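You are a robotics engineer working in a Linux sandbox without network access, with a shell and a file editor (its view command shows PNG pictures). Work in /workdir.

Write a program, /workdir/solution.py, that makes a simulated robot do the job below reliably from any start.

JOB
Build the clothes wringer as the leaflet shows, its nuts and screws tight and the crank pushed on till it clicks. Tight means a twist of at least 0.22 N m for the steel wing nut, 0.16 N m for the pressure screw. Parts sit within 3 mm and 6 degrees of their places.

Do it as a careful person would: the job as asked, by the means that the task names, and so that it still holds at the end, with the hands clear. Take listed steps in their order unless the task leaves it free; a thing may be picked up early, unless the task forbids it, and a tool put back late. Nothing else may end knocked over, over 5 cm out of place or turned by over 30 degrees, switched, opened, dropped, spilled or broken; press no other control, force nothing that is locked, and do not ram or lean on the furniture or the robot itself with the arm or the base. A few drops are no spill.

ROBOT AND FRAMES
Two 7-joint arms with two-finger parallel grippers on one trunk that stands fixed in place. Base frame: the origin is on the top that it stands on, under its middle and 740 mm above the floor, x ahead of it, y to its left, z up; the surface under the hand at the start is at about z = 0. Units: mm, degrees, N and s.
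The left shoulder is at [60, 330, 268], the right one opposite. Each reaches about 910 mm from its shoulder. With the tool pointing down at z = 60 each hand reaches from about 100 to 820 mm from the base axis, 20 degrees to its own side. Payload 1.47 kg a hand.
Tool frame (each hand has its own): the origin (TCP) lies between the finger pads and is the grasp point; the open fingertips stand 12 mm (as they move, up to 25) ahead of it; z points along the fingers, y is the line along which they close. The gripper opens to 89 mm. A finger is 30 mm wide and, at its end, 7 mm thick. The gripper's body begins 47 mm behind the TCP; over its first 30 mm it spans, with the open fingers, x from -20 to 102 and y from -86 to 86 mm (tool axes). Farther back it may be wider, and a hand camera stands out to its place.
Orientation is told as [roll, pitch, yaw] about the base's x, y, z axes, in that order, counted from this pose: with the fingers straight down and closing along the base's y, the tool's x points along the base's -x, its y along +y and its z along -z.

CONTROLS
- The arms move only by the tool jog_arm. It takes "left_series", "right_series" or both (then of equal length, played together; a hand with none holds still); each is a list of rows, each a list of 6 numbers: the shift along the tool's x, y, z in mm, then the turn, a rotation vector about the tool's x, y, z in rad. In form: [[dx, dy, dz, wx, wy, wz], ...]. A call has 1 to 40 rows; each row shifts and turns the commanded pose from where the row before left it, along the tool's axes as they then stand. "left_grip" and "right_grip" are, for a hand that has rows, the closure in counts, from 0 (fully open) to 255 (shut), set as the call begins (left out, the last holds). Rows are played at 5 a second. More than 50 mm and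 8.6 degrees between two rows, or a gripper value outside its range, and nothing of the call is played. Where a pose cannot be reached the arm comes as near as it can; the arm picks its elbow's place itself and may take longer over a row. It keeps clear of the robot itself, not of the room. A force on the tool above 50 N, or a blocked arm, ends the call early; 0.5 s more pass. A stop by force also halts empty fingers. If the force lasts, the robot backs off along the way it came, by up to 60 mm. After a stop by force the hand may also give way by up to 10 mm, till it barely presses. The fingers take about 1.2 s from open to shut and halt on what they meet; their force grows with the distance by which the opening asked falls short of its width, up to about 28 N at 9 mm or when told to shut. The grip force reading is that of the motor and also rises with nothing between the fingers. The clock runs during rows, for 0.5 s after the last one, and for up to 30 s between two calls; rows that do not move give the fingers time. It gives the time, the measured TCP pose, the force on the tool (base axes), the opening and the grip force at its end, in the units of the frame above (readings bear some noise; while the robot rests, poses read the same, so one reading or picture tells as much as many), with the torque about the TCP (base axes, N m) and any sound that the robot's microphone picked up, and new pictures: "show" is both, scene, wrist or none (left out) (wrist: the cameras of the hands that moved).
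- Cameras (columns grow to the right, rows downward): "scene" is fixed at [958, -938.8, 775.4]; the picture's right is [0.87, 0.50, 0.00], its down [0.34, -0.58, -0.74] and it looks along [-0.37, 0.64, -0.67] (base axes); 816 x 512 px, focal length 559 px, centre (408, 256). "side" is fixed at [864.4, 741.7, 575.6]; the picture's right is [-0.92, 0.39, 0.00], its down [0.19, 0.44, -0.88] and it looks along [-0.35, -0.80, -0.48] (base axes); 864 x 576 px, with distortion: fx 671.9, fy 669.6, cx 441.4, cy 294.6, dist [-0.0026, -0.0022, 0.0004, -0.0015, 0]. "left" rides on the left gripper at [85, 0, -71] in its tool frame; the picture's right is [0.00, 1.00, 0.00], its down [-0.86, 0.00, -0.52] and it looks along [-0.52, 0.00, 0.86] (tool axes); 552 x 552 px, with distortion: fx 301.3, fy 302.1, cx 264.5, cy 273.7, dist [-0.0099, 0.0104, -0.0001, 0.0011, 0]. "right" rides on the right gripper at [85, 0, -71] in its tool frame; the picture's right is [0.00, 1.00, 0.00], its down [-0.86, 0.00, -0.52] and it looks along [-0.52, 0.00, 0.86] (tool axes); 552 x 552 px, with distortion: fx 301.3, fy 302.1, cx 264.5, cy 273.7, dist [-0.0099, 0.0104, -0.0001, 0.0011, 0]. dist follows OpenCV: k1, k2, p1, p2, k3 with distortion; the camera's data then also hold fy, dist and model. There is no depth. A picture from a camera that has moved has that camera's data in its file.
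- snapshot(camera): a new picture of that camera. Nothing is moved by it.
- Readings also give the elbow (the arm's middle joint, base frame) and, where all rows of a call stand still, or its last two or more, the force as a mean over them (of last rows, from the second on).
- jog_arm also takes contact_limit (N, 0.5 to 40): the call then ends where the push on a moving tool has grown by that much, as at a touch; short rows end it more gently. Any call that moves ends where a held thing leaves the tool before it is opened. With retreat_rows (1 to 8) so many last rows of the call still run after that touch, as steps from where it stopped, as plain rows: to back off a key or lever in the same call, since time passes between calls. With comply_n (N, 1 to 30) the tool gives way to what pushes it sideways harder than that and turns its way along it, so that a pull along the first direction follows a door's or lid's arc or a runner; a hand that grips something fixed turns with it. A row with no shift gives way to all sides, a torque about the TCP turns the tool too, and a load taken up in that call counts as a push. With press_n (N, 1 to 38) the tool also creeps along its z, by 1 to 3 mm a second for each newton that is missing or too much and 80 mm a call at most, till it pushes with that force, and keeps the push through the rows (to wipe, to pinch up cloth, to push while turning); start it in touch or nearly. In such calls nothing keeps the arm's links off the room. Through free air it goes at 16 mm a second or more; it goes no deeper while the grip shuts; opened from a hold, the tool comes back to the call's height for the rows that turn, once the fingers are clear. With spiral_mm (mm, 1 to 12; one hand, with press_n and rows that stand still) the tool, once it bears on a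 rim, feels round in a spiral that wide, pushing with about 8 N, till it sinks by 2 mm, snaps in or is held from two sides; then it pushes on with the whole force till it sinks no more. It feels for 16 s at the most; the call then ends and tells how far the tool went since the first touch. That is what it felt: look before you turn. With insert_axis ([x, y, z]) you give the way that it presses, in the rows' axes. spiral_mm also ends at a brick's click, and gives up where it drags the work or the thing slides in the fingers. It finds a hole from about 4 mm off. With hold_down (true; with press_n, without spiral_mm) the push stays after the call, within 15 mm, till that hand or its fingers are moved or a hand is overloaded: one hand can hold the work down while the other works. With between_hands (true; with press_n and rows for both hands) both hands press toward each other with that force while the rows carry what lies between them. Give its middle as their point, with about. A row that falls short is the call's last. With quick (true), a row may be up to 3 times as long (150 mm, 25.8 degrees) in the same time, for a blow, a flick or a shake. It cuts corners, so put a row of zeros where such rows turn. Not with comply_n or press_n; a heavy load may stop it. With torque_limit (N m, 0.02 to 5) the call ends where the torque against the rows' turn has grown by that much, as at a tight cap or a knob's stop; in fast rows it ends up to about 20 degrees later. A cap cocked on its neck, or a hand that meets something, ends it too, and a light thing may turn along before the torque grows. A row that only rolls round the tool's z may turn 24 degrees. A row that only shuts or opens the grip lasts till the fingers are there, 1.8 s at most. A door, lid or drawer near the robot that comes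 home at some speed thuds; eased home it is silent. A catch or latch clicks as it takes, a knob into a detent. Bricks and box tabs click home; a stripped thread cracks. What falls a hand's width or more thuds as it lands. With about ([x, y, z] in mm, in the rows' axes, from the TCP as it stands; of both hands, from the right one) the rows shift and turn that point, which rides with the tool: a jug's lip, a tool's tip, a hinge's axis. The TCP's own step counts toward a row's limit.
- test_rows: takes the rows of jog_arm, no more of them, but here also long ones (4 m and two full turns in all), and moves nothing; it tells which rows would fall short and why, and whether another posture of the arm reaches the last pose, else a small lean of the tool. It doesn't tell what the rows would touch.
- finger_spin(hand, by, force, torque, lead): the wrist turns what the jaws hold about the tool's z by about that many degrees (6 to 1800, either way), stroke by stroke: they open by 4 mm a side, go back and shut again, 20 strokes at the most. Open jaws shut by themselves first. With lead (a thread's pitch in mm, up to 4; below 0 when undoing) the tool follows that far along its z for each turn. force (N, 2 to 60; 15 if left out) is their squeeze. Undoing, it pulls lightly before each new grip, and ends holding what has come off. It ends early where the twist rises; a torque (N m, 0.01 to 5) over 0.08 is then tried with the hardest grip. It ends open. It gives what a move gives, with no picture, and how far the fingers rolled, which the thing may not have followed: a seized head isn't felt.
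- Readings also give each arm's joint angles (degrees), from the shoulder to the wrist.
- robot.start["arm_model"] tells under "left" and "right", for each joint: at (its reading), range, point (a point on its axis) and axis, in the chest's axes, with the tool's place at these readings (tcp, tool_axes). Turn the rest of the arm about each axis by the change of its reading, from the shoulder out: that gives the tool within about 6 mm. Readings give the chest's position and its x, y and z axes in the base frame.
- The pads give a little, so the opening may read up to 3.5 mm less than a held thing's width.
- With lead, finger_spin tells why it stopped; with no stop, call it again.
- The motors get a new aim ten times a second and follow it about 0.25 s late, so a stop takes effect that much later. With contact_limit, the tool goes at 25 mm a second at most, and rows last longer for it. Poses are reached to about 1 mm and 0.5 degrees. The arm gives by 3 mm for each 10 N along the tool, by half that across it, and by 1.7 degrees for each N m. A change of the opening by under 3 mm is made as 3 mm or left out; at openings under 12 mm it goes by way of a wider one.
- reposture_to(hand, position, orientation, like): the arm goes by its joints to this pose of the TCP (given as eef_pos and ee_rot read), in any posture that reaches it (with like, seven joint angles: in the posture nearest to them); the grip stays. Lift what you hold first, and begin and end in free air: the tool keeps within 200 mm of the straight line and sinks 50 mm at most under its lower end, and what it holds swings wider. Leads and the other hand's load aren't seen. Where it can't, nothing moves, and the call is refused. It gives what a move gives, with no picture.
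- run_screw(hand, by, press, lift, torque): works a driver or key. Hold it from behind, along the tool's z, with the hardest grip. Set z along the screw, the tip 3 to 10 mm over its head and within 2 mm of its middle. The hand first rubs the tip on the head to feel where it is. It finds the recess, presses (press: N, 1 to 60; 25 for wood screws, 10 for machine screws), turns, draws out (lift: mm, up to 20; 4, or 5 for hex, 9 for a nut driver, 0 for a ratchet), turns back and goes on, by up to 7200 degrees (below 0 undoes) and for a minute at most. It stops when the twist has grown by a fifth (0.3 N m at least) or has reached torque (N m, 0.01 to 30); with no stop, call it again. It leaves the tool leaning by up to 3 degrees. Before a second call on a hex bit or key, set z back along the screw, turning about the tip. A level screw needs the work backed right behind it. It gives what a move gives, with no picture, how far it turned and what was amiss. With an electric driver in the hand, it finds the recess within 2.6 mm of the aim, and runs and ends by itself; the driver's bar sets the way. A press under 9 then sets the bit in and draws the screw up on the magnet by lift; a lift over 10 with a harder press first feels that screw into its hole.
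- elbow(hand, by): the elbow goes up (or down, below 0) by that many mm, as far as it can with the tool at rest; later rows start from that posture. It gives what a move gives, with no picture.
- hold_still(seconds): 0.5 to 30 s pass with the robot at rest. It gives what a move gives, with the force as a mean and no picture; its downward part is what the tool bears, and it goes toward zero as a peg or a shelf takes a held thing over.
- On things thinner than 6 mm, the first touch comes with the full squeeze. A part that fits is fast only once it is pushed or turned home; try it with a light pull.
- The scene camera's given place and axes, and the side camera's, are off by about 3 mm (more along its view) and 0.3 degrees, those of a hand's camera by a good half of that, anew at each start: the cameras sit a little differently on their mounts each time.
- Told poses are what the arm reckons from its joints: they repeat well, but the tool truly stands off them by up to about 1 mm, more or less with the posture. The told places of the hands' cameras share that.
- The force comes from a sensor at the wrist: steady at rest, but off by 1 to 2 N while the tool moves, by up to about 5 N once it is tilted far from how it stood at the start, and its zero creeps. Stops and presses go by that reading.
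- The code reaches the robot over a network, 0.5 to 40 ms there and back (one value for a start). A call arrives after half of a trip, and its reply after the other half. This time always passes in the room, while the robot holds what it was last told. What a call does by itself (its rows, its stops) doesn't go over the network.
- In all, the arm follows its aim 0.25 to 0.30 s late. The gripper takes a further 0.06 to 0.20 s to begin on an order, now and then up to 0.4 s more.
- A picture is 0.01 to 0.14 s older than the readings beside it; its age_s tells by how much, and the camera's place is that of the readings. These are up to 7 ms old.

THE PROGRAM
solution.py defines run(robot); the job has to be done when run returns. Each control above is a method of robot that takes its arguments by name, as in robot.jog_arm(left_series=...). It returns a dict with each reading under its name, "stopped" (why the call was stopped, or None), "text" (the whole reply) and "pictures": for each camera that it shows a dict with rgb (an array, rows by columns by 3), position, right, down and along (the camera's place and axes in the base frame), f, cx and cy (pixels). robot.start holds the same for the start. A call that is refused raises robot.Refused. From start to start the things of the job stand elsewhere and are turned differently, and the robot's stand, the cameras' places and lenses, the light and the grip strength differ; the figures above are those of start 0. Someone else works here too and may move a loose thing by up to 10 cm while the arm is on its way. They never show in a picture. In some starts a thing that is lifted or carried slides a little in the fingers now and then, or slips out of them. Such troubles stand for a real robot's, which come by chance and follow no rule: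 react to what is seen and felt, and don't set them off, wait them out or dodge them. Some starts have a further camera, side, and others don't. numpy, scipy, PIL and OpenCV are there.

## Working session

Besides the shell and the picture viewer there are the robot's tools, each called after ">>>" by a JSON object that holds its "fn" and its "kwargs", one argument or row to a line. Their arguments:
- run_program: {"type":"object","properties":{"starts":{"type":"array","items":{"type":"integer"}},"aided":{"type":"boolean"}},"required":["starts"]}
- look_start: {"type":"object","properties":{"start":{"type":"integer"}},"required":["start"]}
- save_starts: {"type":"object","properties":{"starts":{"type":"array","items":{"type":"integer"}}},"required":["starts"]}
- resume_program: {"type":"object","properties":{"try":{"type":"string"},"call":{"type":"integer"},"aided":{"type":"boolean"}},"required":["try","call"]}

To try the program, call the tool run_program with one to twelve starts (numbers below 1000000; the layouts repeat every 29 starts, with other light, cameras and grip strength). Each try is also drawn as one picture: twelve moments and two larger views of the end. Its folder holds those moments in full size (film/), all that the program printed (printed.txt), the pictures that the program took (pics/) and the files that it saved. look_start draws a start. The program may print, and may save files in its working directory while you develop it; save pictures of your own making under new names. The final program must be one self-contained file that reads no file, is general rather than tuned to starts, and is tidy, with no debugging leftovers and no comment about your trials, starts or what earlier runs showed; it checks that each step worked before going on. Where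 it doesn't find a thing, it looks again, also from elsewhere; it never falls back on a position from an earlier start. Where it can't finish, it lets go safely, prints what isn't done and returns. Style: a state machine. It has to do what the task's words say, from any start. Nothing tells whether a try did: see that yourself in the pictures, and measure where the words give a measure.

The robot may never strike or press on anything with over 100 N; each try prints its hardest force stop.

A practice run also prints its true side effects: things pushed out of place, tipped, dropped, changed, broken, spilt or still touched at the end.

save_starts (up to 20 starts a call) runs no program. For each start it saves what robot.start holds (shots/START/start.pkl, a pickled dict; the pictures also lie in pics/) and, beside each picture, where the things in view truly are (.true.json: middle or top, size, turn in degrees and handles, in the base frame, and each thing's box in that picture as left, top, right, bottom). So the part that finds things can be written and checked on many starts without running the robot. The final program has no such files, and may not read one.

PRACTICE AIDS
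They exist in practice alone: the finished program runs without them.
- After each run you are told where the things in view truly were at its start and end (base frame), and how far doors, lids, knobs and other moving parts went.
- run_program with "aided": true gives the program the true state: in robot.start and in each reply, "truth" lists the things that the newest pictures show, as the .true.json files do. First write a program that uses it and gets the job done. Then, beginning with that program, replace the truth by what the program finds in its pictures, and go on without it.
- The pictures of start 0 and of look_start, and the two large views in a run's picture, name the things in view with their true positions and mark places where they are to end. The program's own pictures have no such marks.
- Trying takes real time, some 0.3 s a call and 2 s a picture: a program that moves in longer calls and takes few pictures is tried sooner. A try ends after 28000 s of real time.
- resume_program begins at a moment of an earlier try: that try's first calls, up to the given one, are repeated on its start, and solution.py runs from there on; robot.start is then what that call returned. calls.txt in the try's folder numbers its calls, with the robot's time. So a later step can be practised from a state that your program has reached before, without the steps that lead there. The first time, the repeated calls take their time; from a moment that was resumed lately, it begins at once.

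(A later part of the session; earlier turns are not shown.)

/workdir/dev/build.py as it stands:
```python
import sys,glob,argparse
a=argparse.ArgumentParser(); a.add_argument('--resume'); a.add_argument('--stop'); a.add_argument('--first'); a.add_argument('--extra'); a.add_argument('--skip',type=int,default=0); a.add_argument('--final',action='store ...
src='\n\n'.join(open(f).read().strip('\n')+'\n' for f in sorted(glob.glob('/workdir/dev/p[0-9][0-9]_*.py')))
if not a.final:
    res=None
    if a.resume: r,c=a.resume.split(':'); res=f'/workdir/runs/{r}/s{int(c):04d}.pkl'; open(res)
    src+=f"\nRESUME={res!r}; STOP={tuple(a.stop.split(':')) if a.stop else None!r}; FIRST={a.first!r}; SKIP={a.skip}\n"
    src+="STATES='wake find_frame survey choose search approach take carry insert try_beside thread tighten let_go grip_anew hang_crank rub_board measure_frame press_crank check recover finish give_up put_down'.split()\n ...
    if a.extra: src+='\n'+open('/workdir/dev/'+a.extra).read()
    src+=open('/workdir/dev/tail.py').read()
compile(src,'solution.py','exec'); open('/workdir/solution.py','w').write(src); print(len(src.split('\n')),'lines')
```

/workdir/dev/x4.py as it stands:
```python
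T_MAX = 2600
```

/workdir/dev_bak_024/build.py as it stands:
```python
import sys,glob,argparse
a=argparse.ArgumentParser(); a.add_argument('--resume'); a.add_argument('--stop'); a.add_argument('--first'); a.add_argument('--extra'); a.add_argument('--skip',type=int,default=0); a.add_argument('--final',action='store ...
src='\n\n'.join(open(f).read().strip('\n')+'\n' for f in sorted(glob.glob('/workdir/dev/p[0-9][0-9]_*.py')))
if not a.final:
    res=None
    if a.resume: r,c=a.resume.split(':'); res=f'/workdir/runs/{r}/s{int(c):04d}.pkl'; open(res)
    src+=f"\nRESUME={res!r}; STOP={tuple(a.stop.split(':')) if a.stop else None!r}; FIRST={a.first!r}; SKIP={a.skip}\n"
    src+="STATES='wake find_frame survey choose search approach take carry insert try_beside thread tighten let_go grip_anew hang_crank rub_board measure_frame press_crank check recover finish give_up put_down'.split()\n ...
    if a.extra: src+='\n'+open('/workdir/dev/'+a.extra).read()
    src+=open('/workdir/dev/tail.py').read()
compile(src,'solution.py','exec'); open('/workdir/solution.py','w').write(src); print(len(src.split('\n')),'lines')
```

```bash
cd /workdir/dev; cat p65_way.py; cat t74.py
```

```text
# ---------------------------------------------------------------- putting a part in by feel

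class Hunt:
    """Narrows down where an opening lies from the places at which a part has caught on its rim."""

    def __init__(self, step, scale):
        self.play, self.ends = np.array(step.play), SIDES if step.long else (0,)
        self.guesses = np.random.default_rng(0).standard_t(4, size=(900, 3)) * (1.2, 1.1, 0.8 * step.long) * scale
        self.weights, self.hints, self.tries = np.ones(len(self.guesses)), 1.0, 0

    def passes(self, offsets, end):
        x, y, swing = np.moveaxis(self.guesses[:, None] - offsets, -1, 0)
        return 1 / (1 + ((x / self.play[0]) ** 2 + ((y + end * swing) / self.play[1]) ** 2) ** 3)

    def caught(self, offset, lever, slope):
        """Takes in a touch at this offset, felt `lever` mm along the part.

        A bevel pushes toward the opening; a slope that friction alone can explain tells nothing.
        """
        for end in self.ends:
            passing = self.passes(offset[None], end)[:, 0]
            self.weights *= 0.3 + passing if end * lever < -70 else 1.05 - passing
        x, y, swing = (self.guesses - offset).T
        toward = unit(np.c_[x, y + swing * np.clip(lever / POST, -1, 1)]) @ unit(slope)
        steepness = max(np.linalg.norm(slope) - 0.2, 0)
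        self.hints = np.clip(self.hints * (1 + 0.75 * np.tanh(4 * steepness * toward)), 0.2, 2.5)
        self.tries += 1

    def best(self):
        tries = self.guesses[:300]
        passing = np.prod([self.passes(tries, end) for end in self.ends], 0)
        return tries[np.argmax((self.weights * self.hints) @ passing)]


class Way:
    """The line along which a held part goes to its goal.

    An offset from the line is two shifts and a swing, the latter in mm at the posts. The part is to keep
    to the `wanted` offset; as the joints lag a little, another one has to be `asked` for.
    """

    GIVE = np.array([0.25, 0.25, 4.5])
    NOISE = np.array([0.7, 0.7, 0.06])

    def __init__(self, arm, step, frame, goal, doubt):
        self.arm, self.step = arm, step
        self.line, self.hold = frame @ goal @ step.axes(goal), arm.load[1] @ step.axes(goal)
        self.wanted, self.asked, self.spin = np.zeros(3), np.zeros(3), 0.0
        self.free, self.hunt, self.lowest = arm.wrench, Hunt(step, doubt), np.inf
        self.feel()

    def tool(self, height):
        x, y, swing = self.asked
        return self.line @ flat(x, y, height, np.degrees(swing / POST) - self.spin) @ inverse(self.hold)

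    def part(self, tool):
        return inverse(self.line) @ tool @ self.hold

    @property
    def told(self):
        return self.part(self.arm.aim)[2, 3]

    def feel(self):
        """Takes the part's height and offset, and the load on it, from the latest readings."""
        where = self.part(self.arm.pose)
        self.height, self.lowest = where[2, 3], min(self.lowest, where[2, 3])
        self.offset = np.r_[where[:2, 3], np.radians(yaw_of(where)) * POST * self.step.long]
        self.force, self.torque = (self.arm.wrench - self.free).reshape(2, 3) @ self.line[:3, :3]
        self.aside = np.r_[self.force[:2], self.torque[2] * self.step.long]

    def trim(self):
        """Gives way to guides that push the part aside, and elsewhere makes up for the lag."""
        give = self.GIVE * np.sign(self.aside) * np.maximum(np.abs(self.aside) - self.NOISE, 0)
        self.wanted = np.where(give == 0, self.wanted, (self.wanted + self.offset + give) / 2)
        self.asked = self.asked + np.clip(np.where(give == 0, self.wanted - self.offset, give), -1.5, 1.5)

    def play(self, poses, opening=None, rest=2, **limit):
        """Tells whether the limit was met."""
        stopped = self.arm.play(poses, opening, rest, **limit)
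        if stopped and 'asked' not in stopped:
            raise Setback(stopped)
        self.feel()
        return bool(stopped)

    def go(self, *heights, **limit):
        return self.play([self.tool(height) for height in heights], **limit)

    def line_up(self, height):
        for above in (2.4, 1.2, 0):
            self.go(height + above)
            self.trim()

    def near_rim(self, height):
        return any(-3.5 < height - rim < 5 for rim in (*self.step.rims, 0))

    def stretch(self, floor):
        """The next heights on the way down, close together about a rim, and the force that is to stop them."""
        heights, slow = [self.told], self.near_rim(self.told)
        while heights[-1] > floor and self.near_rim(heights[-1]) == slow:
            heights.append(max(floor, heights[-1] - (1.0 if slow or self.near_rim(heights[-1] - 3.5) else 4.5)))
        return heights[1:], 3 if slow else 6

    def bears(self):
        """Pushes on a little at a time; tells whether the part stays where it is or only rubs in its guides."""
        start = self.lowest
        stops = start < self.step.lands or any(abs(start - rim) < 3.5 for rim in self.step.rims)
        for push in np.arange(1, 5 if stops else 8) * 1.1:
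            self.go(min(start - push, self.told))
            if self.height < start - 1:
                return False
            rubbing = 0.8 * np.linalg.norm(self.aside * (1, 1, 1000 / POST))
            if self.force[2] > np.clip(rubbing, 2.5 if stops else 7, 7):
                break
            self.trim()
        return True

    def descend(self, floor):
        """Goes down till the part bears on something or has come to the floor; tells whether it bears."""
        self.lowest = self.height
        while self.told > floor + 0.1:
            heights, limit = self.stretch(floor)
            touched = self.go(*heights, contact_limit=limit) or self.force[2] > 1.5
            if self.height < floor + 1:
                break
            if touched and self.bears():
                return True
            self.trim()
        return False

    def step_aside(self):
        """Lifts the part off what it has caught on, and chooses the next place to try."""
        sunk = self.height + 0.7 - self.step.rims[0]
        if self.step.twist and not self.hunt.tries and 1 < abs(sunk) < 7:
            # A part that sits higher or lower than it seemed to is off along the camera's line of sight.
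            sight = (inverse(self.hold) @ CAMERA)[:3, 3] - Z * SHAPES[self.step.kind].high[2] / 2
            self.hunt.guesses[::2, :2] += sunk * sight[:2] / sight[2]
        lever = inverse(self.hold)[0, 3] - 1000 * self.torque[1] / max(self.force[2], 1)
        self.hunt.caught(self.offset, lever, self.force[:2] / max(self.force[2], 3))
        self.go(self.height + 2, self.height + 4.5)
        best = self.hunt.best()
        self.wanted, self.asked = best, self.asked + best - self.wanted

    def turn(self, by, height, pace, opening=None, **options):
        """Goes to a height and turns the part clockwise about its axis; tells whether a limit was met."""
        poses, count = [self.arm.aim] * (opening is not None) + [self.tool(height)], int(np.ceil(abs(by) / pace))
        for _ in range(count):
            self.spin += by / count
            poses.append(self.tool(height))
        try:
            return self.play(poses, opening, **options)
        finally:
            self.spin -= wrap(yaw_of(self.part(self.arm.aim)) + self.spin)

    def holds_fast(self):
        """Tries with a light pull whether a thread has taken."""
        height = self.height
        self.go(height + 1.6, height + 3.2)
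        fast = self.force[2] < -1.3 or self.height < height + 1
        self.go(height if fast else height + 3.2)
        return fast


class Vice:
    """Both hands, pushing toward each other along the wringer."""

    OUTWARD = np.outer(SIDES, X)
    GIVE = np.array([0.45, 0.2, 0.2])

    def __init__(self, arms, frame):
        self.arms, self.axes, self.clicked = arms, frame[:3, :3], False
        self.free = self.forces = np.zeros((2, 3))
        self.shift(0 * self.OUTWARD)
        self.free = self.forces

    @property
    def push(self):
        return self.forces[0, 0]

    def shift(self, shifts):
        """Shifts both hands at once, in the frame's axes; then feels and listens."""
        rows = {f'{arm.side}_series': [[*(self.axes @ shift @ arm.aim[:3, :3]).tolist(), 0, 0, 0]] + [[0] * 6] * 2
                for arm, shift in zip(self.arms, shifts)}
        reply = self.arms[0].call('jog_arm', **rows)
        for arm, shift in zip(self.arms, shifts):
            arm.aim = arm.pose if reply['stopped'] else shifted(arm.aim, self.axes @ shift)
        self.forces = np.array([arm.wrench[:3] @ self.axes for arm in self.arms]) - self.free
        self.clicked |= bool(re.search('heard:.*(snap|click)', reply['text']))

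    def add(self, force):
        """Changes the push by about so much, and keeps it straight."""
        excess = self.forces - self.OUTWARD * np.clip(self.push + force, 0, 47)
        self.shift(np.clip(excess * self.GIVE, -4, 4))
from why import *
import sys,collections
rng=np.random.default_rng(int(sys.argv[1])); res=collections.defaultdict(collections.Counter); bad=[]; N=int(sys.argv[4]) if len(sys.argv)>4 else 3
names=['drip pan','right bearing','left bearing','plain roller','crank roller','right saddle','left saddle','right spring','left spring','pressure bar','top beam','right wing nut','left wing nut','right pressure screw','near feed board','crank']
if sys.argv[3]!='all': names=sys.argv[3].split(',')
T=[]
def solve(j,th,st):
    b=j.bench; saved=[(t,t.pose) for t in b.things]; k=''
    for _ in range(3):
        if make_plan(b,j.arms,[th],st): break
        f=make_detour(b,j.arms,[th],st)
        if not f: k='none'; break
        k+='S' if f[1] is th else 'N'; f[1].pose=b.frame@f[0].goals[0]
    else: k='none'
    for t,p in saved: t.pose=p
    return k or 'direct'
for s,(r,n) in list(layouts().items())[int(sys.argv[1])::int(sys.argv[2])]:
    j=fresh(r,n); b=j.bench
    if b.missing(): continue
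    for name in names:
        build_to(j,name); st=j.todo[0]; f=make_plan(b,j.arms,b.loose(st.kind),st); th=f[0] if f else b.loose(st.kind)[0]; home=th.pose
        for mode in ('slide','drop'):
            done=0
            for _ in range(1500):
                a=rng.uniform(0,6.28); d=rng.uniform(40,100) if mode=='slide' else abs(rng.normal(0,9))+2
                xy=home[:2,3]+d*np.array([np.cos(a),np.sin(a)]); yaw=yaw_of(home)+(rng.normal(0,2.5 if st.long else 15) if mode=='drop' else 0)
                p=flat(*xy,home[2,3],yaw) if tilt_of(home)<1 else None
                if p is None: break
                tr=min(b.trays,key=lambda k:np.linalg.norm(b.trays[k][:2,3]-home[:2,3])); sh=LARGE_TRAY if tr else SMALL_TRAY
                if st.kind!='board' and np.any(np.abs(apply(inverse(b.trays[tr])@p,th.shape.corners))[:,:2]>sh.high[:2]-4.5): continue
                if clearance(th.shape,shifted(p,Z*2),b.tray_solids())<0.5 or clearance(th.shape,p,b.solids(th))<(7 if mode=='slide' else 1): continue
                th.pose=p; t0=time.time()
                k=solve(j,th,st)
                T.append(time.time()-t0); res[st.kind,mode][k]+=1; done+=1
                if k=='none': bad.append((s,name,mode,(p-home)[:2,3].round().tolist(),round(yaw-yaw_of(home)),why(j,th,st), r,n,p))
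                if done==N: break
            th.pose=home
for k in res: print(k,dict(res[k]))
print('max t',max(T))
for x in bad[:40]: print(x[:6])
pickle.dump(bad,open(f'/tmp/bad{sys.argv[1]}.pkl','wb'))
```

```bash
cd /workdir/dev; cat p70_job.py
```

```text
# ---------------------------------------------------------------- the job

PATIENCE = 11


class Job:
    """The state machine. Each state is a method that returns the next state."""

    def __init__(self, robot):
        self.robot, readings = robot, dict(robot.start)
        self.left, self.right = self.arms = [Arm(robot, side, readings) for side in ('left', 'right')]
        self.bench, self.surveyed, self.frame_known, self.todo = None, False, False, list(STEPS)
        self.step = self.thing = self.plan = self.site = self.way = self.last_seen = None
        self.ways_out, self.setbacks, self.searches, self.carries = [], 0, 0, 0
        self.placed = self.clicked = self.righted = False

    @property
    def arm(self):
        return self.plan.arm

    def run(self):
        state = self.wake
        while state:
            try:
                state = state()
            except (Setback, self.robot.Refused) as trouble:
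                print(f'Setback: {trouble}')
                self.setbacks += 1
                state = self.recover if self.setbacks < PATIENCE + 3 else self.finish if state != self.finish else None
        if self.todo:
            print('Not done:', ', '.join(step.name for step in self.todo))

    # ---- getting about

    def home(self, arm):
        return upright((400, -600, 380), 150) if arm is self.right else upright((600, 330, 380), 180)

    def park(self, arm):
        if gap(arm.pose, self.home(arm))[0] > 20:
            arm.travel(self.home(arm), self.bench.ceiling)

    def go(self, arm, goal, opening=None):
        """Takes a hand to a pose, with the other arm out of its way."""
        self.park(self.right if arm is self.left else self.left)
        arm.travel(goal, self.bench.ceiling, opening)

    def look_at(self, spot, distance, choice=0, thing=None):
        """A picture of a spot by the handiest arm: from above, or aslant from where most of a built-in thing shows.

        Further choices look from other sides.
        """
        options = []
        for arm, yaw in itertools.product(self.arms, range(0, 360, 45 if thing else 90)):
            tool = upright((0, 0, 0), yaw_of(self.bench.frame) + yaw, -10 if thing else 14)
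            tool = shifted(tool, spot - apply(tool @ CAMERA, (0, -0.15 * distance, distance)))
            skin = apply(tool, hand_shape(89).skin)
            tool = shifted(tool, Z * max(0.0, np.max(self.bench.ceiling(skin) - skin[:, 2])))
            if arm.chain.solve(tool) is not None:
                hidden = self.bench.hidden(thing, (tool @ CAMERA)[:3, 3]) if thing else 0
                options.append((strain(arm, tool) + gap(arm.pose, tool)[0] / 600 + 8 * hidden, arm, tool))
        if not options:
            raise Setback('no hand can look there')
        _, arm, tool = sorted(options, key=lambda option: option[0])[choice % len(options)]
        self.go(arm, tool, 89)
        return arm.look()

    # ---- looking round

    def wake(self):
        for arm in (self.right, self.left):
            arm.move(shifted(arm.aim, Z * (390 - arm.aim[2, 3])), pace=45)
        self.left.unwind(self.home(self.left))
        self.right.unwind(upright((480, -150, 350), 180, 6))
        return self.find_frame

    def find_frame(self):
        sort = KINDS['frame']
        if self.bench:
            self.park(self.left)
        for x, y in ((480, -150), (520, -40), (440, -280)):
            self.right.travel(upright((x, y, 350), 180, 6), lambda points: 280.0, 89)
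            view = self.right.look()
            fits = [track(view, FRAME, guess, sort.doubt)
                    for _, guess in sweep(view, FRAME, np.eye(4), (470, y), 230, sort.period, 4)]
            where, likely = max(fits, key=lambda fit: fit[1])
            if likely > 0.55 * sort.usual:
                self.bench = self.bench or Bench()
                self.bench.set_frame(where if where[1, 0] > 0 else where @ flat(0, 0, 0, 180))
                return self.measure_frame if self.surveyed else self.survey
        raise Setback('the frame is not to be seen')

    def measure_frame(self):
        """Measures the frame anew from both ends, where the built-in parts hide least of it."""
        bench, sort, views = self.bench, KINDS['frame'], []
        for arm, end in zip(self.arms, SIDES):
            self.go(arm, bench.frame @ upright((end * 200, 0, 260), 90 + end * 90), 89)
            views.append(arm.look())
        where, likely = track(views[1], FRAME, bench.frame, sort.doubt, bench.built(), views[:1])
        bench.set_frame(where)
        where, likely = track(views[1], FRAME, where, sort.doubt / 3, bench.built(), views[:1])
        if likely < 0.55 * sort.usual:
            self.setbacks += 1
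            return self.find_frame if self.setbacks < PATIENCE else self.finish
        bench.set_frame(where)
        self.frame_known = True
        return self.choose

    def tray_spot(self, side):
        return self.bench.frame[:3, 3] + ((60, side * 330, 0) if side else (165, 0, 0))

    def survey(self):
        """Each hand measures the frame from three sides, which also settles its camera, and looks over its trays."""
        bench, sightings = self.bench, []
        x, y, _ = bench.frame[:3, 3]
        for arm, side, trays in ((self.left, 1, (1,)), (self.right, -1, (0, -1))):
            views = []
            for yaw in (180 + side * 90, 180, 180 - side * 150):
                self.go(arm, upright((x, y + side * 85, 295), yaw, 10), 89)
                views.append(arm.look())
            mount, frame = calibrate(views, bench.frame)
            if min(likeness(view, FRAME, frame) or 0 for view in views) < 0.5 * KINDS['frame'].usual:
                raise Setback('the frame is no longer where it was')
            arm.mount, level = mount, flat(*frame[:3, 3], yaw_of(frame))
            if arm is self.left:
                bench.set_frame(frame)
            else:
                arm.rebase(flat(*bench.frame[:3, 3], yaw_of(bench.frame)) @ inverse(level))
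            for tray in trays:
                spot = self.tray_spot(tray)
                self.go(arm, upright(spot + (-15, 0, 260 if tray else 240), 180, 14))
                view = arm.look()
                bench.add_tray(view, tray, spot[:2])
                sightings += bench.sightings(view, bench.missing(), spot[:2], 220)
        bench.take_in(sightings)
        self.surveyed = self.frame_known = True
        return self.choose

    def search(self):
        """Looks for a part where it was seen last, then over the trays and the frame, each time from another side."""
        spots = [self.tray_spot(side) for side in (0, -1, 1)] + [self.bench.frame[:3, 3] - (110, 0, 0)]
        if self.last_seen is not None:
            spots.insert(0, self.last_seen * (1, 1, 0))
        turn, index = divmod(self.searches, len(spots))
        if turn == 2:
            print(f'No {self.step.kind} is to be found that can be taken.')
            return self.finish
        self.searches += 1
        view = self.look_at(spots[index], 330 if self.step.long else 260, turn)
        self.bench.review(view)
        self.bench.take_in(self.bench.sightings(view, self.bench.missing(), spots[index][:2], 190))
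        return self.choose

    # ---- taking a part

    def choose(self):
        self.thing = self.plan = self.way = None
        self.placed = self.righted = False
        if not self.todo or self.setbacks >= PATIENCE:
            return self.finish
        if not self.frame_known:
            return self.measure_frame if self.surveyed else self.find_frame
        self.step = self.todo[0]
        loose = sorted(self.bench.loose(self.step.kind), key=lambda thing: -thing.pose[1, 3])
        # Mostly only the right arm reaches the far board's place, so the board on the left goes first.
        for things in (loose[:1], loose[1:]) if self.step.kind == 'board' else (loose,):
            found = make_plan(self.bench, self.arms, things, self.step)
            if found:
                self.thing, self.plan = found
                return self.approach
            found = make_detour(self.bench, self.arms, things, self.step)
            if found:
                self.step, self.thing, self.plan = found
                self.setbacks += 1
                return self.approach
        for thing in loose:
            self.forget(thing)
        return self.search

    def forget(self, thing):
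        """Gives up a part as it was known. If a single picture was all that spoke for it, it is doubted there."""
        self.bench.things.remove(thing)
        if len(thing.views) == 1:
            self.bench.doubted.append(thing)
            self.searches = max(self.searches - 1, 0)
        if len(thing.views) != 1 or self.last_seen is None:
            self.last_seen, self.searches = thing.pose[:3, 3], 0

    def approach(self):
        """Comes down to the part in two stages and measures it at each."""
        arm, thing, plan = self.arm, self.thing, self.plan
        self.go(arm, hover(arm, thing.pose @ plan.grip.pose), plan.opening)
        likely = self.bench.measure(thing, arm.look())
        if likely < 0.55:
            raise Setback(f'the {thing.kind} is no longer where it was')
        if not self.bench.room_for(thing.pose @ plan.grip.pose, plan.opening, thing, 0.2):
            self.setbacks += 1
            return self.choose
        self.ways_out = [arm.aim]
        arm.move(thing.pose @ plan.grip.pose @ pose((0, 0, -28)), rest=1)
        near, least = arm.look(), max(0.45, (0.67 - 0.05 * self.setbacks) * likely * self.step.long)
        shown = likeness(near, thing.shape, thing.pose, self.bench.solids(thing)) is not None
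        if shown and self.bench.measure(thing, near) < least:
            raise Setback(f'the {thing.kind} is no longer where it was')
        return self.take

    def take(self):
        arm, thing, grip = self.arm, self.thing, self.plan.grip
        tool = thing.pose @ grip.pose
        near = tool @ pose((0, 0, -20))
        self.ways_out.append(arm.aim)
        self.bench.failed.append(tool)
        touched = arm.play(arm.way_to(near, 5) + arm.way_to(tool, 3.5, start=near), contact_limit=5)
        miss = (inverse(arm.pose) @ tool)[:3, 3] * (1, 0, 1)
        if touched and np.linalg.norm(miss) > 2.5:
            raise Setback(f'the fingers met something beside the {thing.kind}')
        arm.grip(grip.width - 11 if grip.width > 24 else 0)
        if not arm.holds(grip.width):
            raise Setback(f'the fingers shut to {arm.opening:.1f} mm on the {thing.kind}')
        self.bench.failed.pop()
        arm.load, thing.views, self.ways_out, self.carries = (thing.shape, pose(miss) @ inverse(grip.pose)), (), [], 0
        arm.move(shifted(arm.aim, Z * 32), pace=8, contact_limit=18)
        return self.carry

    # ---- putting it in

    def over(self, height):
        """The tool's pose that has the held part at a height on its way in."""
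        return self.site @ self.step.before(self.plan.goal, height) @ inverse(self.arm.load[1])

    def gauge(self, view):
        """Where a picture shows the held part; a large one may also have swung in the fingers."""
        (shape, held), into = self.arm.load, np.kron(np.eye(2), self.plan.grip.pose[:3, :3] ** 2)

        def fit(doubt):
            return track(view, shape, view.tool @ held, np.sqrt(into @ doubt ** 2), self.bench.wringer())

        where, likely = fit(spread(0.7, 0.4, 0.5 if self.step.kind == 'screw' else 1.3, 0.3, 0.6, 0.2))
        if self.step.long or self.step.kind == 'crank':
            swung, swung_likely = fit(spread(2, 0.5, 4, 2, 5, 0.3))
            if swung_likely > max(likely + 0.1, 0.6 * KINDS[self.step.kind].usual):
                return swung
        return where

    def compare(self):
        """Measures the held part, and what it goes into, in one picture."""
        arm, view = self.arm, self.arm.look()
        held = (self.thing.shape, self.gauge(view))
        arm.load = (held[0], inverse(view.tool) @ held[1])
        if self.step.lasting:
            others = [held] + self.bench.built()
            self.site = refine([view], FRAME, self.site, self.site, spread(1, 1, 0.4, 0.1, 0.1, 0.2), others)
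            if (likeness(view, FRAME, self.site, others) or 1) < 0.28 * KINDS['frame'].usual:
                self.frame_known = False
                raise Setback('the frame is no longer where it was')
        if self.step.lasting and self.step.kind == 'screw':
            beam, _ = track(view, SHAPES['beam'], self.site @ BEAM_SEAT, spread(1.2, 1.2, 0.4, 0.1, 0.1, 0.2), [held])
            self.site = beam @ inverse(BEAM_SEAT)

    def carry(self):
        arm, step = self.arm, self.step
        self.site, self.way = self.bench.frame, None
        self.carries += 1
        outside = step.standoff(self.over(step.rims[0] + 4))
        aside = step.long and step.lasting and not step.aslant
        if step.lasting and step.kind == 'crank':
            # The elbow drifts during the long turn; a halt well away from the leaflet lets it be raised again.
            self.go(arm, shifted(outside, X * 70 + Z * 110))
        self.go(arm, shifted(outside, X * 65 + Z * max(0.0, 285 - outside[2, 3])) if aside else outside)
        self.compare()
        if aside:
            self.go(arm, step.standoff(self.over(step.rims[0] + 4)))
        self.ways_out = [arm.aim]
        arm.move(self.over(step.rims[0] + 6), pace=5, rest=3, contact_limit=8)
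        self.compare()
        self.way = Way(arm, step, self.site, self.plan.goal, doubt=0.6 + 0.4 * self.carries)
        self.way.line_up(step.rims[0] + 2)
        return self.insert

    def insert(self):
        step, way, release = self.step, self.way, self.plan.release
        bears = way.descend(release or (0 if step.aslant else -5))
        if bears and way.height > release + step.lands:
            return self.try_beside
        return self.thread if step.twist else self.let_go

    def try_beside(self):
        """The part has caught on something: unless it has slid in the fingers, it is tried a little aside."""
        way = self.way
        height = way.height
        way.step_aside()
        if way.hunt.tries > 13:
            raise Setback(f'the {self.step.name} does not go in')
        if way.hunt.tries % 3 == 2:
            view = self.arm.look()
            if np.any(np.greater(gap(self.gauge(view), view.tool @ self.arm.load[1]), (2.5, 2.5))):
                raise Setback(f'the {self.step.name} has slid in the fingers')
        way.line_up(height + 2)
        return self.insert

    def thread(self):
        """Gives a nut or screw its first turn under a light push, and tries with a light pull if it has taken."""
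        way = self.way
        third = (self.arm.chain.winding(self.arm.aim) - 40) / 3
        for _ in range(3):
            way.turn(third, way.told - self.step.pitch / 3, 8)
            way.trim()
        if way.holds_fast():
            return self.tighten
        way.turn(-3 * third, way.told, 8)
        way.go(way.told - 3.2)
        return self.try_beside

    def tighten(self):
        """Turns the wings half round at a time, and in small steps once they begin to resist."""
        arm, step, way, grip = self.arm, self.step, self.way, self.plan.grip
        height, snug = way.height, False
        arm.load, way.hold = None, inverse(grip.pose)
        for _ in range(70):
            if arm.chain.winding(arm.aim) < 45:
                way.turn(-180, height, 22.5, opening=46, rest=0)
                arm.grip(0)
                if arm.opening < grip.width / 2:
                    break
                height = max(height - step.pitch / 2, -1)
                way.feel()
                way.trim()
            if snug or way.turn(arm.chain.winding(arm.aim) - 40, height, 15, torque_limit=0.1):
                way.turn(2, height, 2)
            snug = way.torque[2] > 0.1
            if way.torque[2] > 1.5 * step.twist:
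                return self.let_go
            way.trim()
        raise Setback(f'the {step.name} does not come tight')

    def grip_anew(self):
        """Feels for the wings of a nut or screw that was lost hold of on its thread."""
        arm, way, grip = self.arm, self.way, self.plan.grip
        self.way, way.hold = None, inverse(grip.pose)
        self.ways_out = [way.tool(45)]
        self.go(arm, way.tool(45), 30)
        arm.move(way.tool(np.clip(way.lowest, 0, 8)), pace=4, contact_limit=5)
        arm.grip(0)
        if not arm.holds(grip.width):
            raise Setback(f'the {self.step.name} is not on its thread')
        arm.load, self.way = (self.thing.shape, way.hold), way
        way.feel()
        if way.holds_fast():
            return self.tighten
        raise Setback(f'the {self.step.name} is loose')

    def let_go(self):
        arm, thing = self.arm, self.thing
        thing.pose = arm.pose @ self.way.hold @ inverse(self.step.axes(self.plan.goal))
        arm.grip(parting_opening(self.plan.grip))
        arm.load, self.way, self.placed = None, None, self.step.lasting
        away = self.step.standoff(arm.aim)
        arm.move(away if self.step.aslant else shifted(away, Z * 20), pace=10, rest=1)
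        self.ways_out = []
        if not self.step.lasting:
            thing.pose = self.site @ self.plan.goal
            return self.choose
        return self.check

    def prop(self, end, x, z, opening):
        """The pose in which the fingertips bear on the frame's end with their corners."""
        lean = rot(Y, end * 30) @ rot(Z, 90 + end * 90) @ DOWN
        return self.site @ pose((x, 0, z) - lean @ (-15.5, 0, fingertip(opening)), lean)

    def press_crank(self):
        """The right hand backs the far post while the left one pushes the crank's hub home."""
        hub = (inverse(self.site) @ self.thing.pose)[0, 3] + 6.3
        self.go(self.right, self.prop(-1, -152, 104, 30), 30)
        self.left.travel(self.prop(1, hub + 12, 110, 0), self.bench.ceiling, 0)
        vice = Vice(self.arms, self.site)
        self.right.line(self.prop(-1, -126, 104, 30), pace=1.5, contact_limit=3)
        self.left.line(self.prop(1, 165, 110, 0), pace=1.5, contact_limit=3)
        vice.shift(0 * vice.OUTWARD)
        for _ in range(28):
            if not vice.clicked and vice.push < 44:
                vice.add(5)
        for _ in range(10):
            if vice.push > 5:
                vice.add(-9)
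        for _ in range(2):
            vice.shift(10 * vice.OUTWARD)
        self.clicked, self.righted = vice.clicked, False
        self.park(self.right)
        return self.check

    def hang_crank(self):
        """Shuts the left hand loosely about the handle, so that the crank comes to hang straight down."""
        aside = apply(inverse(self.site) @ self.thing.pose, (46, 70.3, 0))[1] / 2
        beside, below = (self.site @ upright((208, y, 34 + fingertip(24)), 180) for y in (aside, 0))
        self.go(self.left, shifted(beside, Z * 120), 76)
        touched = self.left.line(beside, pace=5, contact_limit=5) or self.left.line(below, pace=3, contact_limit=8)
        for opening in () if touched else (23, 45):
            self.left.grip(opening)
        self.left.move(shifted(self.left.aim, Z * 120), pace=15)
        self.righted = not touched
        return self.check

    def rub_board(self):
        """Feels whether a board's higher end lies on top of its pin, and if so rubs it about till it drops."""
        board = inverse(self.site) @ self.thing.pose
        side, end = np.sign(board[1, 3]), np.copysign(1, board[2, 0] * board[0, 0])
        tools = [self.site @ pose((end * 78, side * 47.5, 104), rot(X, -side * lean)) @ upright(Z * fingertip(0), yaw)
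                 for lean in (20, 25, 30) for yaw in (0, 180)]
        options = [(arm, tool) for tool in tools for arm in self.arms
                   if self.bench.reachable(arm, tool) and self.bench.room_for(shifted(tool, -Z * 20), 0, self.thing, 4)]
        if not options:
            self.righted = True
            return self.check
        arm, tool = min(options, key=lambda option: strain(*option))
        self.go(arm, tool @ pose((0, 0, -60)), 0)
        arm.move(tool, pace=8, contact_limit=8)
        arm.line(shifted(tool, -Z * 22), pace=1, contact_limit=3)
        self.righted = tool[2, 3] - arm.pose[2, 3] > 13
        if not self.righted:
            angles = np.linspace(0, 8 * np.pi, 70)
            spiral = (1 + 0.3 * angles[:, None]) * np.c_[0.3 * np.cos(angles), np.sin(angles), 0 * angles] - 3.5 * Z
            arm.play([shifted(arm.aim, self.site[:3, :3] @ offset) for offset in spiral])
        arm.move(tool, pace=8)
        arm.move(tool @ pose((0, 0, -60)), pace=15)
        return self.check

    def seat(self):
        """Where the part should now be, in the frame's axes."""
        goal, left = self.plan.goal, inverse(self.site) @ self.thing.pose
        if self.thing.kind == 'board':
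            return flat(0, np.sign(goal[1, 3]) * 53, 78, 0)
        if self.thing.kind == 'crank':
            return crank_at(CRANK_HOME if self.clicked else CRANK_ON)
        return flat(*goal[:3, 3], yaw_of(left)) if self.step.twist else goal

    def inspect(self, seat):
        """Where the part is seen about its seat, and how clearly; if need be, it is looked at from three sides."""
        thing, sort, looks = self.thing, KINDS[self.thing.kind], []
        doubts = [np.where(sort.doubt < 1e-3, sort.doubt, doubt)
                  for doubt in (spread(1, 1, 1.5, 1.5, 1.5, 1), spread(2.5, 2.5, 10, 5, 4, 2))]
        if thing.kind == 'crank':
            doubts = [spread(2, 0.8, 0.8, 8, 2.5, 2.5), spread(4, 1.5, 1.5, 14, 6, 6)]
        thing.pose = seat
        for choice in range(3):
            view = self.look_at(seat[:3, 3], 230, choice, thing)
            seated, astray = (track(view, thing.shape, seat, doubt, self.bench.wringer()) for doubt in doubts)
            if seated[1] > max(0.7 * sort.usual, astray[1] - 0.3 * sort.usual):
                return seated[0], seated[1] / sort.usual
            looks += [(seated[0], seated[1] / sort.usual), (astray[0], astray[1] / sort.usual - 0.3)]
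        return max(looks, key=lambda look: look[1])

    def mend(self, seat):
        """The state that puts right what is amiss with the part as it is seen, or None if it sits well."""
        thing, off = self.thing, inverse(seat) @ self.thing.pose
        distance, angle = gap(seat, thing.pose)
        if thing.kind == 'crank':
            if abs(untwist(off)[3]) > np.radians(3) and not self.righted:
                return self.hang_crank
            return None if self.clicked else self.press_crank
        if thing.kind == 'board' and (abs(off[2, 0]) > 0.02 or off[2, 3] > 5) and not self.righted:
            return self.rub_board
        if (distance > 5 or angle > 12) and not self.step.twist:
            if self.setbacks < PATIENCE - 3 and make_plan(self.bench, self.arms, [thing], self.step):
                return self.choose
            print(f'The {self.step.name} does not seem to sit right, and cannot be taken again.')
        return None

    def check(self):
        """Looks whether the part sits in its place."""
        thing, seat = self.thing, self.seat()
        thing.pose, likely = self.inspect(self.site @ seat)
        if likely < 0.5:
            self.placed = False
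            raise Setback(f'the {self.step.name} is not to be seen in its place')
        mend = self.mend(self.site @ seat)
        if mend:
            self.setbacks += 1
            return mend if self.setbacks < PATIENCE else self.finish
        thing.seat = seat
        self.bench.set_frame(self.bench.frame)
        self.todo.pop(0)
        self.setbacks, self.searches, self.last_seen, self.bench.doubted, self.bench.failed = 0, 0, None, [], []
        return self.choose

    # ---- trouble, and the end

    def recover(self):
        """Backs out; then tries again with the part in hand, lays it back, or looks for it anew."""
        if not self.plan:
            return self.choose
        if self.placed:
            for arm in self.arms:
                arm.line(arm.aim @ pose((0, 0, -25)), pace=5, contact_limit=10)
            return self.check
        arm, step, way = self.arm, self.step, self.way
        arm.play([], rest=3)
        if arm.load and not arm.holds(self.plan.grip.width):
            self.thing.pose, arm.load = arm.pose @ arm.load[1], None
        if not arm.load:
            arm.grip(parting_opening(self.plan.grip) if way else self.plan.opening)
        elif way:
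            way.feel()
            if step.twist and way.height < step.lands and way.holds_fast():
                return self.tighten
            arm.line(way.tool(max(way.told, step.rims[0] + 6)), pace=3, contact_limit=10)
        while self.ways_out:
            arm.move(self.ways_out.pop(), pace=10)
        if not arm.load and way and step.twist:
            return self.grip_anew
        if not arm.load and way and step.lasting:
            self.way, self.placed = None, True
            return self.check
        if not arm.load:
            self.forget(self.thing)
            self.thing = self.plan = self.way = None
            return self.search
        if step.lasting and (not self.frame_known or self.carries >= 3 or self.setbacks >= PATIENCE):
            self.bench.failed.append(self.thing.pose @ self.plan.grip.pose)
            self.plan.goal, self.plan.release = inverse(self.bench.frame) @ self.thing.pose, 0.0
            self.step, self.frame_known = laying_down(step.kind, self.plan.goal), False
        return self.carry

    def finish(self):
        """Sets down what is still held, and takes both hands clear."""
        for arm in self.arms:
            if arm.load:
                arm.line(shifted(arm.aim, -Z * arm.aim[2, 3]), pace=5, contact_limit=4)
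                arm.grip(parting_opening(self.plan.grip))
                arm.load = None
                arm.line(shifted(arm.aim, Z * 50), pace=10)
        for arm in self.arms if self.bench else ():
            self.park(arm)
        return None


def run(robot):
    Job(robot).run()
```

```bash
cd /workdir/dev; cp -r /workdir/dev /workdir/dev_bak_025pre 2>/dev/null; (timeout 1500 python t74.py 0 4 "drip pan,right spring,right bearing" 3 > /tmp/mc0.txt 2>&1 &) ; python build.py --extra x4.py; time python fake.py 1 | tail -3; cat tail.py; cat fake.py | head -120
```

```text
2263 lines
END ('finish', None) calls 518 t 924.1000000000575 real 49


# ======== dev hooks
import pickle, os, glob, time, traceback
np.set_printoptions(precision=2, suppress=True, linewidth=170)
DEV = dict(calls=0, shots=[], n=0, last=None)
class _Robot:
    def __init__(s, r): s._r = r; s.start = r.start; s.Refused = r.Refused
    def __getattr__(s, k):
        f = getattr(s._r, k)
        def g(**a):
            DEV['calls'] += 1
            rep = f(**a)
            if k != 'snapshot':
                extra = [l for l in rep['text'].split('\n') if not l.startswith(('t:', 'left_', 'right_', 'chest', 'left joints', 'right joints')) and l.strip()]
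                if any('leant' in e for e in extra): print('   joints', rep['left_joint angles'], rep['right_joint angles'])
                if k == 'elbow': print('   elbow', a, '->', rep[a['hand'] + '_elbow'])
                if extra or (rep['stopped'] and 'asked' not in rep['stopped']): print('   #%d' % DEV['calls'], k, (rep['stopped'] or '').replace("the force on the tool changed by as much as was asked; the commanded pose now lies on the row's line, as far along as the tool got", 'CONTACT'), [e[:200] for e in extra if rep['stopped'] is None or rep['stopped'] not in e])
                DEV['t'] = rep['t']; DEV['rep'] = rep
                if rep['t'] > globals().get('T_MAX', 1e9): raise SystemError('dev time cap')
            if rep.get('truth'): DEV['truth'] = rep['truth']; DEV['truth_no'] = DEV['calls']
            return rep
        return g
_look = Arm.look
def _lk(s):
    pic = s.robot.snapshot(camera=s.side)['pictures'][s.side]
    v = View(pic, s.opening, s.mount, s.shift); v.no = DEV['calls']; v.side = s.side; v.file = os.path.abspath('v%04d.pkl' % v.no)
    pickle.dump(dict(pic=pic, opening=s.opening, mount=s.mount, shift=s.shift, side=s.side, state=DEV.get('state'), truth=DEV.get('truth') if DEV.get('truth_no') == v.no else None), open('v%04d.pkl' % v.no, 'wb'))
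    return v
Arm.look = _lk
def _name(shape): return next((k for k, v in SHAPES.items() if v is shape), '?')
_refine = refine
def refine(views, shape, where, prior, doubt, others=(), *a, **k):
    out = _refine(views, shape, where, prior, doubt, others, *a, **k)
    if not DEV.get('quiet'):
        v = views[-1]
        DEV.setdefault('fits', []).append(dict(no=v.no, kind=_name(shape), where=out, prior=prior, doubt=doubt, others=[(_name(a), b) for a, b in others], state=DEV.get('state')))
        print('    fit v%d %s d' % (v.no, _name(shape)), untwist(inverse(prior) @ out) * [1, 1, 1, 57.3, 57.3, 57.3], 'like %.2f' % (likeness(v, shape, out, others) or -1))
    return out
def _quiet(f):
    def g(*a, **k):
        q = DEV.get('quiet'); DEV['quiet'] = True
        try: return f(*a, **k)
        finally: DEV['quiet'] = q
    return g
_ti = Bench.take_in
def _take_in(s, sightings):
    before = list(s.things); _ti(s, sightings)
    print('    took in', [(t.kind, round(l, 2), t.pose[:3, 3].round().tolist()) for l, t in sightings if t in s.things and t not in before], 'missing', s.missing())
Bench.take_in = _take_in
_insp = Job.inspect
def _inspect(s, seat):
    w, l = _insp(s, seat); print('    INSPECT', s.step.name, 'like %.2f' % l, untwist(inverse(seat) @ w) * [1, 1, 1, 57.3, 57.3, 57.3]); return w, l
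Job.inspect = _inspect
_vs = Vice.shift
def _vshift(s, shifts):
    _vs(s, shifts); print('    vice', np.round(shifts, 1).tolist(), s.forces.round(1).tolist(), [apply(a.pose, (-15.5, 0, fingertip(a.opening))).round(1).tolist() for a in s.arms])
Vice.shift = _vshift
Bench.sightings = _quiet(Bench.sightings); Bench.review = _quiet(Bench.review)
_travel = Arm.travel
def _tr(s, goal, *a, **k):
    _travel(s, goal, *a, **k); DEV.setdefault('elbow', []).append((DEV['calls'], s.side, s.read('elbow'))); DEV.setdefault('lag', []).append((DEV['calls'], s.side, untwist(inverse(goal) @ s.pose) * [1, 1, 1, 57.3, 57.3, 57.3], bool(s.load)))
Arm.travel = _tr
_play = Way.play
def _wp(s, poses, opening=None, rest=2, **limit):
    out = _play(s, poses, opening, rest, **limit)
    print('     %s t%.0f h %.1f/%.1f' % ('STOP' if out else '    ', DEV.get('t', 0), s.height, s.told), 'off', s.offset.round(1), 'want', s.wanted.round(1), 'F', s.force.round(1), 'T', s.torque, ('spin %.0f w %.1f' % (s.spin, s.arm.opening)) if s.spin else '')
    return out
Way.play = _wp
_NM = {'drip pan': 'pan', 'brass bearing': 'bearing', 'saddle block': 'saddle', 'coil spring': 'spring', 'pressure bar': 'bar', 'top beam': 'beam', 'steel wing nut': 'nut', 'pressure screw': 'screw', 'feed board': 'board', 'wringer frame': 'frame'}
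def _truth(job):
    if DEV.get('truth') and job.thing:
        c = [t for t in DEV['truth'] if _NM.get(t['name'], t['name']) == job.thing.kind]
        if c:
            t = min(c, key=lambda t: np.linalg.norm(np.array(t['centre']) - job.thing.pose[:3, 3]))
            f = [t for t in DEV['truth'] if t['name'] == 'wringer frame']
            print('    TRUTH', job.thing.kind, 'in frame', apply(inverse(job.bench.frame), t['centre']).round(1), 'yaw', t.get('yaw'), 'tilt', t.get('tilt'), 'minus mine', (t['centre'] - job.thing.pose[:3, 3]).round(1), 'frame err', f and (f[0]['centre'] - job.bench.frame[:3, 3])[:2].round(1), round(yaw_of(job.bench.frame), 1))
def _dump(job):
    def enc(v):
        if isinstance(v, (Plan, Way)): return (type(v).__name__, v.arm.side, {k: x for k, x in vars(v).items() if k != 'arm'})
        return v
    d = dict(job={k: enc(v) for k, v in vars(job).items() if k not in ('robot', 'arms', 'left', 'right', 'todo')}, todo=[s.name for s in job.todo],
             arms={a.side: dict(aim=a.aim, mount=a.mount, shift=a.shift, load=a.load and (_name(a.load[0]), a.load[1]), told_opening=a.told_opening) for a in job.arms},
             readings={k: v for k, v in job.left.readings.items() if k not in ('pictures', 'truth')}, calls=DEV['calls'])
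    return d
class _U(pickle.Unpickler):
    def find_class(s, m, n): return globals()[n] if n in ('Bench', 'Thing', 'Grip', 'Plan', 'Step') else super().find_class(m, n)
def _plain(o):
    if isinstance(o, View): return {'__view': getattr(o, 'file', None)}
    if type(o).__name__ in ('Bench', 'Thing', 'Grip', 'Step', 'Hunt'):
        if id(o) not in _plain.m: _plain.m[id(o)] = {'__cls': type(o).__name__}; _plain.m[id(o)].update({k: _plain(v) for k, v in vars(o).items()})
        return _plain.m[id(o)]
    if isinstance(o, dict): return {k: _plain(v) for k, v in o.items()}
    if isinstance(o, (list, tuple)): return type(o)(_plain(v) for v in o)
    return o
def _view(f):
    d = pickle.load(open(f, 'rb')); v = View(d['pic'], d['opening'], d['mount'], d['shift']); v.file = f; v.no = int(f[-8:-4]); return v
def _unplain(o):
    if isinstance(o, dict) and '__view' in o: return _view(os.path.join(os.path.dirname(RESUME), os.path.basename(o['__view'])) if not os.path.exists(o['__view']) else o['__view'])
    if isinstance(o, dict) and '__cls' in o:
        if id(o) not in _unplain.m:
            x = object.__new__(globals()[o['__cls']]); _unplain.m[id(o)] = x
            vars(x).update({k: _unplain(v) for k, v in o.items() if k != '__cls'})
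        return _unplain.m[id(o)]
    if isinstance(o, dict): return {k: _unplain(v) for k, v in o.items()}
    if isinstance(o, (list, tuple)): return type(o)(_unplain(v) for v in o)
    return o
def _wrap(name):
    f = getattr(Job, name)
    def g(s):
        DEV['state'] = (name, s.todo[0].name if s.todo else None)
        _plain.m = {}
        pickle.dump(dict(_plain(_dump(s)), state=name), open('s%04d.pkl' % DEV['calls'], 'wb'))
        pickle.dump(DEV.get('fits', []), open('fits.pkl', 'wb'))
        print('[%d t=%.0f r=%.0f] %s: %s' % (DEV['calls'], DEV.get('t', 0), time.time() - DEV['t0'], name, DEV['state'][1]),
              (s.plan.arm.side, s.plan.grip.pose[:3, 3], round(s.plan.grip.cost, 1), s.plan.opening, s.plan.release, s.step.lasting, round(tilt_of(s.plan.goal))) if name == 'approach' else (s.arm.opening, s.arm.wrench) if name == 'carry' else '')
        if STOP and (name, DEV['state'][1]) == STOP: return None
        out = f(s)
        if name in ('check', 'approach'): _truth(s)
        return out
    g.__name__ = name
    setattr(Job, name, g)
for _n in STATES: _wrap(_n) if hasattr(Job, _n) else None
def run(robot):
    import contextlib
    with open('log.txt', 'w', buffering=1) as log, contextlib.redirect_stdout(log): _run(robot)
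    print(open('log.txt').read().strip().split('\n')[-1])
def _run(robot):
    DEV['t0'] = time.time()
    r = _Robot(robot); first = None
    if RESUME:
        _unplain.m = {}; raw = pickle.load(open(RESUME, 'rb')); d = _unplain(raw)
        r.start = {**d['readings'], **robot.start}; DEV['calls'] = d['calls']
    job = Job(r)
    if RESUME:
        for k, v in d['job'].items():
            if isinstance(v, tuple) and v and isinstance(v[0], str) and v[0] in ('Plan', 'Way'):
                o = object.__new__(globals()[v[0]]); vars(o).update(v[2], arm=getattr(job, v[1])); v = o
            setattr(job, k, v)
        job.todo = [s for s in STEPS if s.name in d['todo']]
        if job.step and job.step.lasting and job.todo and job.step.name == job.todo[0].name: job.step = job.todo[0]
        if job.way: job.way.step = job.step
        for a in job.arms:
            vars(a).update(d['arms'][a.side]); a.load = a.load and (SHAPES[a.load[0]], a.load[1])
        Job.wake = lambda s: getattr(s, FIRST or d['state'])
    try:
        if 'EXTRA' in globals(): EXTRA(job)
        job.run()
    except Exception:
        traceback.print_exc(file=__import__('sys').stdout)
    pickle.dump(DEV.get('fits', []), open('fits.pkl', 'wb'))
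    pickle.dump(DEV.get('lag', []), open('lag.pkl', 'wb')); pickle.dump(DEV.get('elbow', []), open('elbow.pkl', 'wb'))
    print('END', DEV.get('state'), 'calls', DEV['calls'], 't', DEV.get('t'), 'real', round(time.time() - DEV['t0']))
"""kinematic dry run with saved pictures only for exceptions in the code"""
import sys,os,pickle,numpy as np
s=int(sys.argv[1]); P=float((sys.argv+[1e-9])[2]); np.random.seed(int((sys.argv+[0,0])[3])); os.makedirs(f'/tmp/fake_start{s}',exist_ok=True); os.chdir(f'/tmp/fake_start{s}')
G={'__name__':'sol'}; exec(compile(open('/workdir/solution.py').read(),'solution.py','exec'),G); globals().update({k:v for k,v in G.items() if not k.startswith('__')})
d=pickle.load(open(f'/workdir/shots/{s}/start.pkl','rb'))
class R:
    class Refused(Exception): pass
    start=d
    def __init__(s): s.r={k:v for k,v in d.items() if k!='pictures'}; s.p={h:Arm(None,h,d).pose for h in('left','right')}; s.r['t']=0
    def out(s):
        for h,p in s.p.items(): s.r[h+'_eef_pos']=p[:3,3]; s.r[h+'_ee_rot']=Rotation.from_matrix(p[:3,:3]@DOWN).as_euler('xyz',degrees=True)
        st=G['DEV'].get('state',('',))[0]
        for h in s.p:
            s.r[h+'_ft_force']=np.array([0,0,-4.*(st=='thread')]); s.r[h+'_wrist_torque']=np.array([0,0,.5*(st=='tighten' and np.random.rand()<.15)]); s.r[h+'_elbow']=[0,0,900]
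        return dict(s.r,stopped=None,text='heard: snap' if st=='press_crank' and np.random.rand()<.2 else '')
    def jog_arm(s,**k):
        for h in s.p:
            for r in k.get(h+'_series',[]):
                a=np.degrees(np.linalg.norm(r[3:])); assert np.linalg.norm(r[:3])<=50 and (a<=8.6 or a<=24 and np.linalg.norm(r[:5])<1e-4),r
                s.p[h]=s.p[h]@twist(np.array(r)); s.r['t']+=.2
            if h+'_grip' in k:
                w=np.interp(-k[h+'_grip'],[-255,-245,-230,-210,-180,-150,-120,-90,-60,-30,0],(0,3.2,7.6,16,26,36.8,46.8,58,68,78.8,88.8))
                s.r[h+'_grip_width']=(w if G['DEV']['state'][0]!='take' else 0) or (JOB[0].plan.grip.width if G['DEV']['state'][0]!='press_crank' else 0)
        s.r['t']+=.5; o=s.out(); u=np.random.rand()/P
        if u<.3: o['stopped']='the arm was blocked'
        elif u<.6:
            o['stopped']='the held thing left the tool'
            for h in s.p:
                if h+'_series' in k: s.r[h+'_grip_width']=o[h+'_grip_width']=0.
        elif u<2 and 'contact_limit' in k: o['stopped']="the force changed by as much as was asked; on the row's line"
        elif u<2.1 and u>2: raise s.Refused('no')
        return o
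    def elbow(s,**k): return s.out()
    def reposture_to(s,hand,position,orientation,like): s.p[hand]=pose(position,Rotation.from_euler('xyz',orientation,degrees=True).as_matrix()@DOWN); return s.out()
    def snapshot(s,camera):
        c=s.p[camera]@CAMERA; return dict(pictures={camera:dict(d['pictures'][camera],position=c[:3,3],right=c[:3,0],down=c[:3,1],along=c[:3,2])})
JOB=[]
def ff(self):
    JOB.append(self); S=pickle.load(open(f'/workdir/runs/009_start{s}/shots.pkl','rb')); t=[t for t in S[0]['truth0'] if t['name']=='wringer frame'][0]
    F=flat(*t['centre'][:2],0,t['yaw']%180); b=self.bench=Bench(); b.set_frame(F); self.frame_known=self.surveyed=True; sg=[]
    for i,c in ((2,(520,F[1,3]+330)),(3,(520,F[1,3]-330)),(4,(630,F[1,3]))):
        v=View(S[i]['pic'],88,np.eye(4),np.eye(4)); v.no=0; b.add_tray(v,{2:1,3:-1,4:0}[i],c); sg+=b.sightings(v,b.missing(),c,200)
    b.take_in(sg); orig=[(t.kind,t.pose) for t in b.things]
    def sight(_,view,kinds,*a): return [(1.,Thing(k,p,views=(view,))) for k,p in orig if k in kinds]
    G['Bench'].sightings=sight
    G['track']=lambda v,sh,g,*a:(g,1. if np.random.rand()>3*P else .1); G['_refine']=lambda v,sh,w,p,d,o=(),r=():w; G['likeness']=lambda *a:1.
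    return self.choose
G['Job'].find_frame=ff; G['Way'].holds_fast=lambda s:np.random.rand()>10*P;
G['run'](R())
real	0m50.825s
user	0m45.061s
sys	0m1.418s
```

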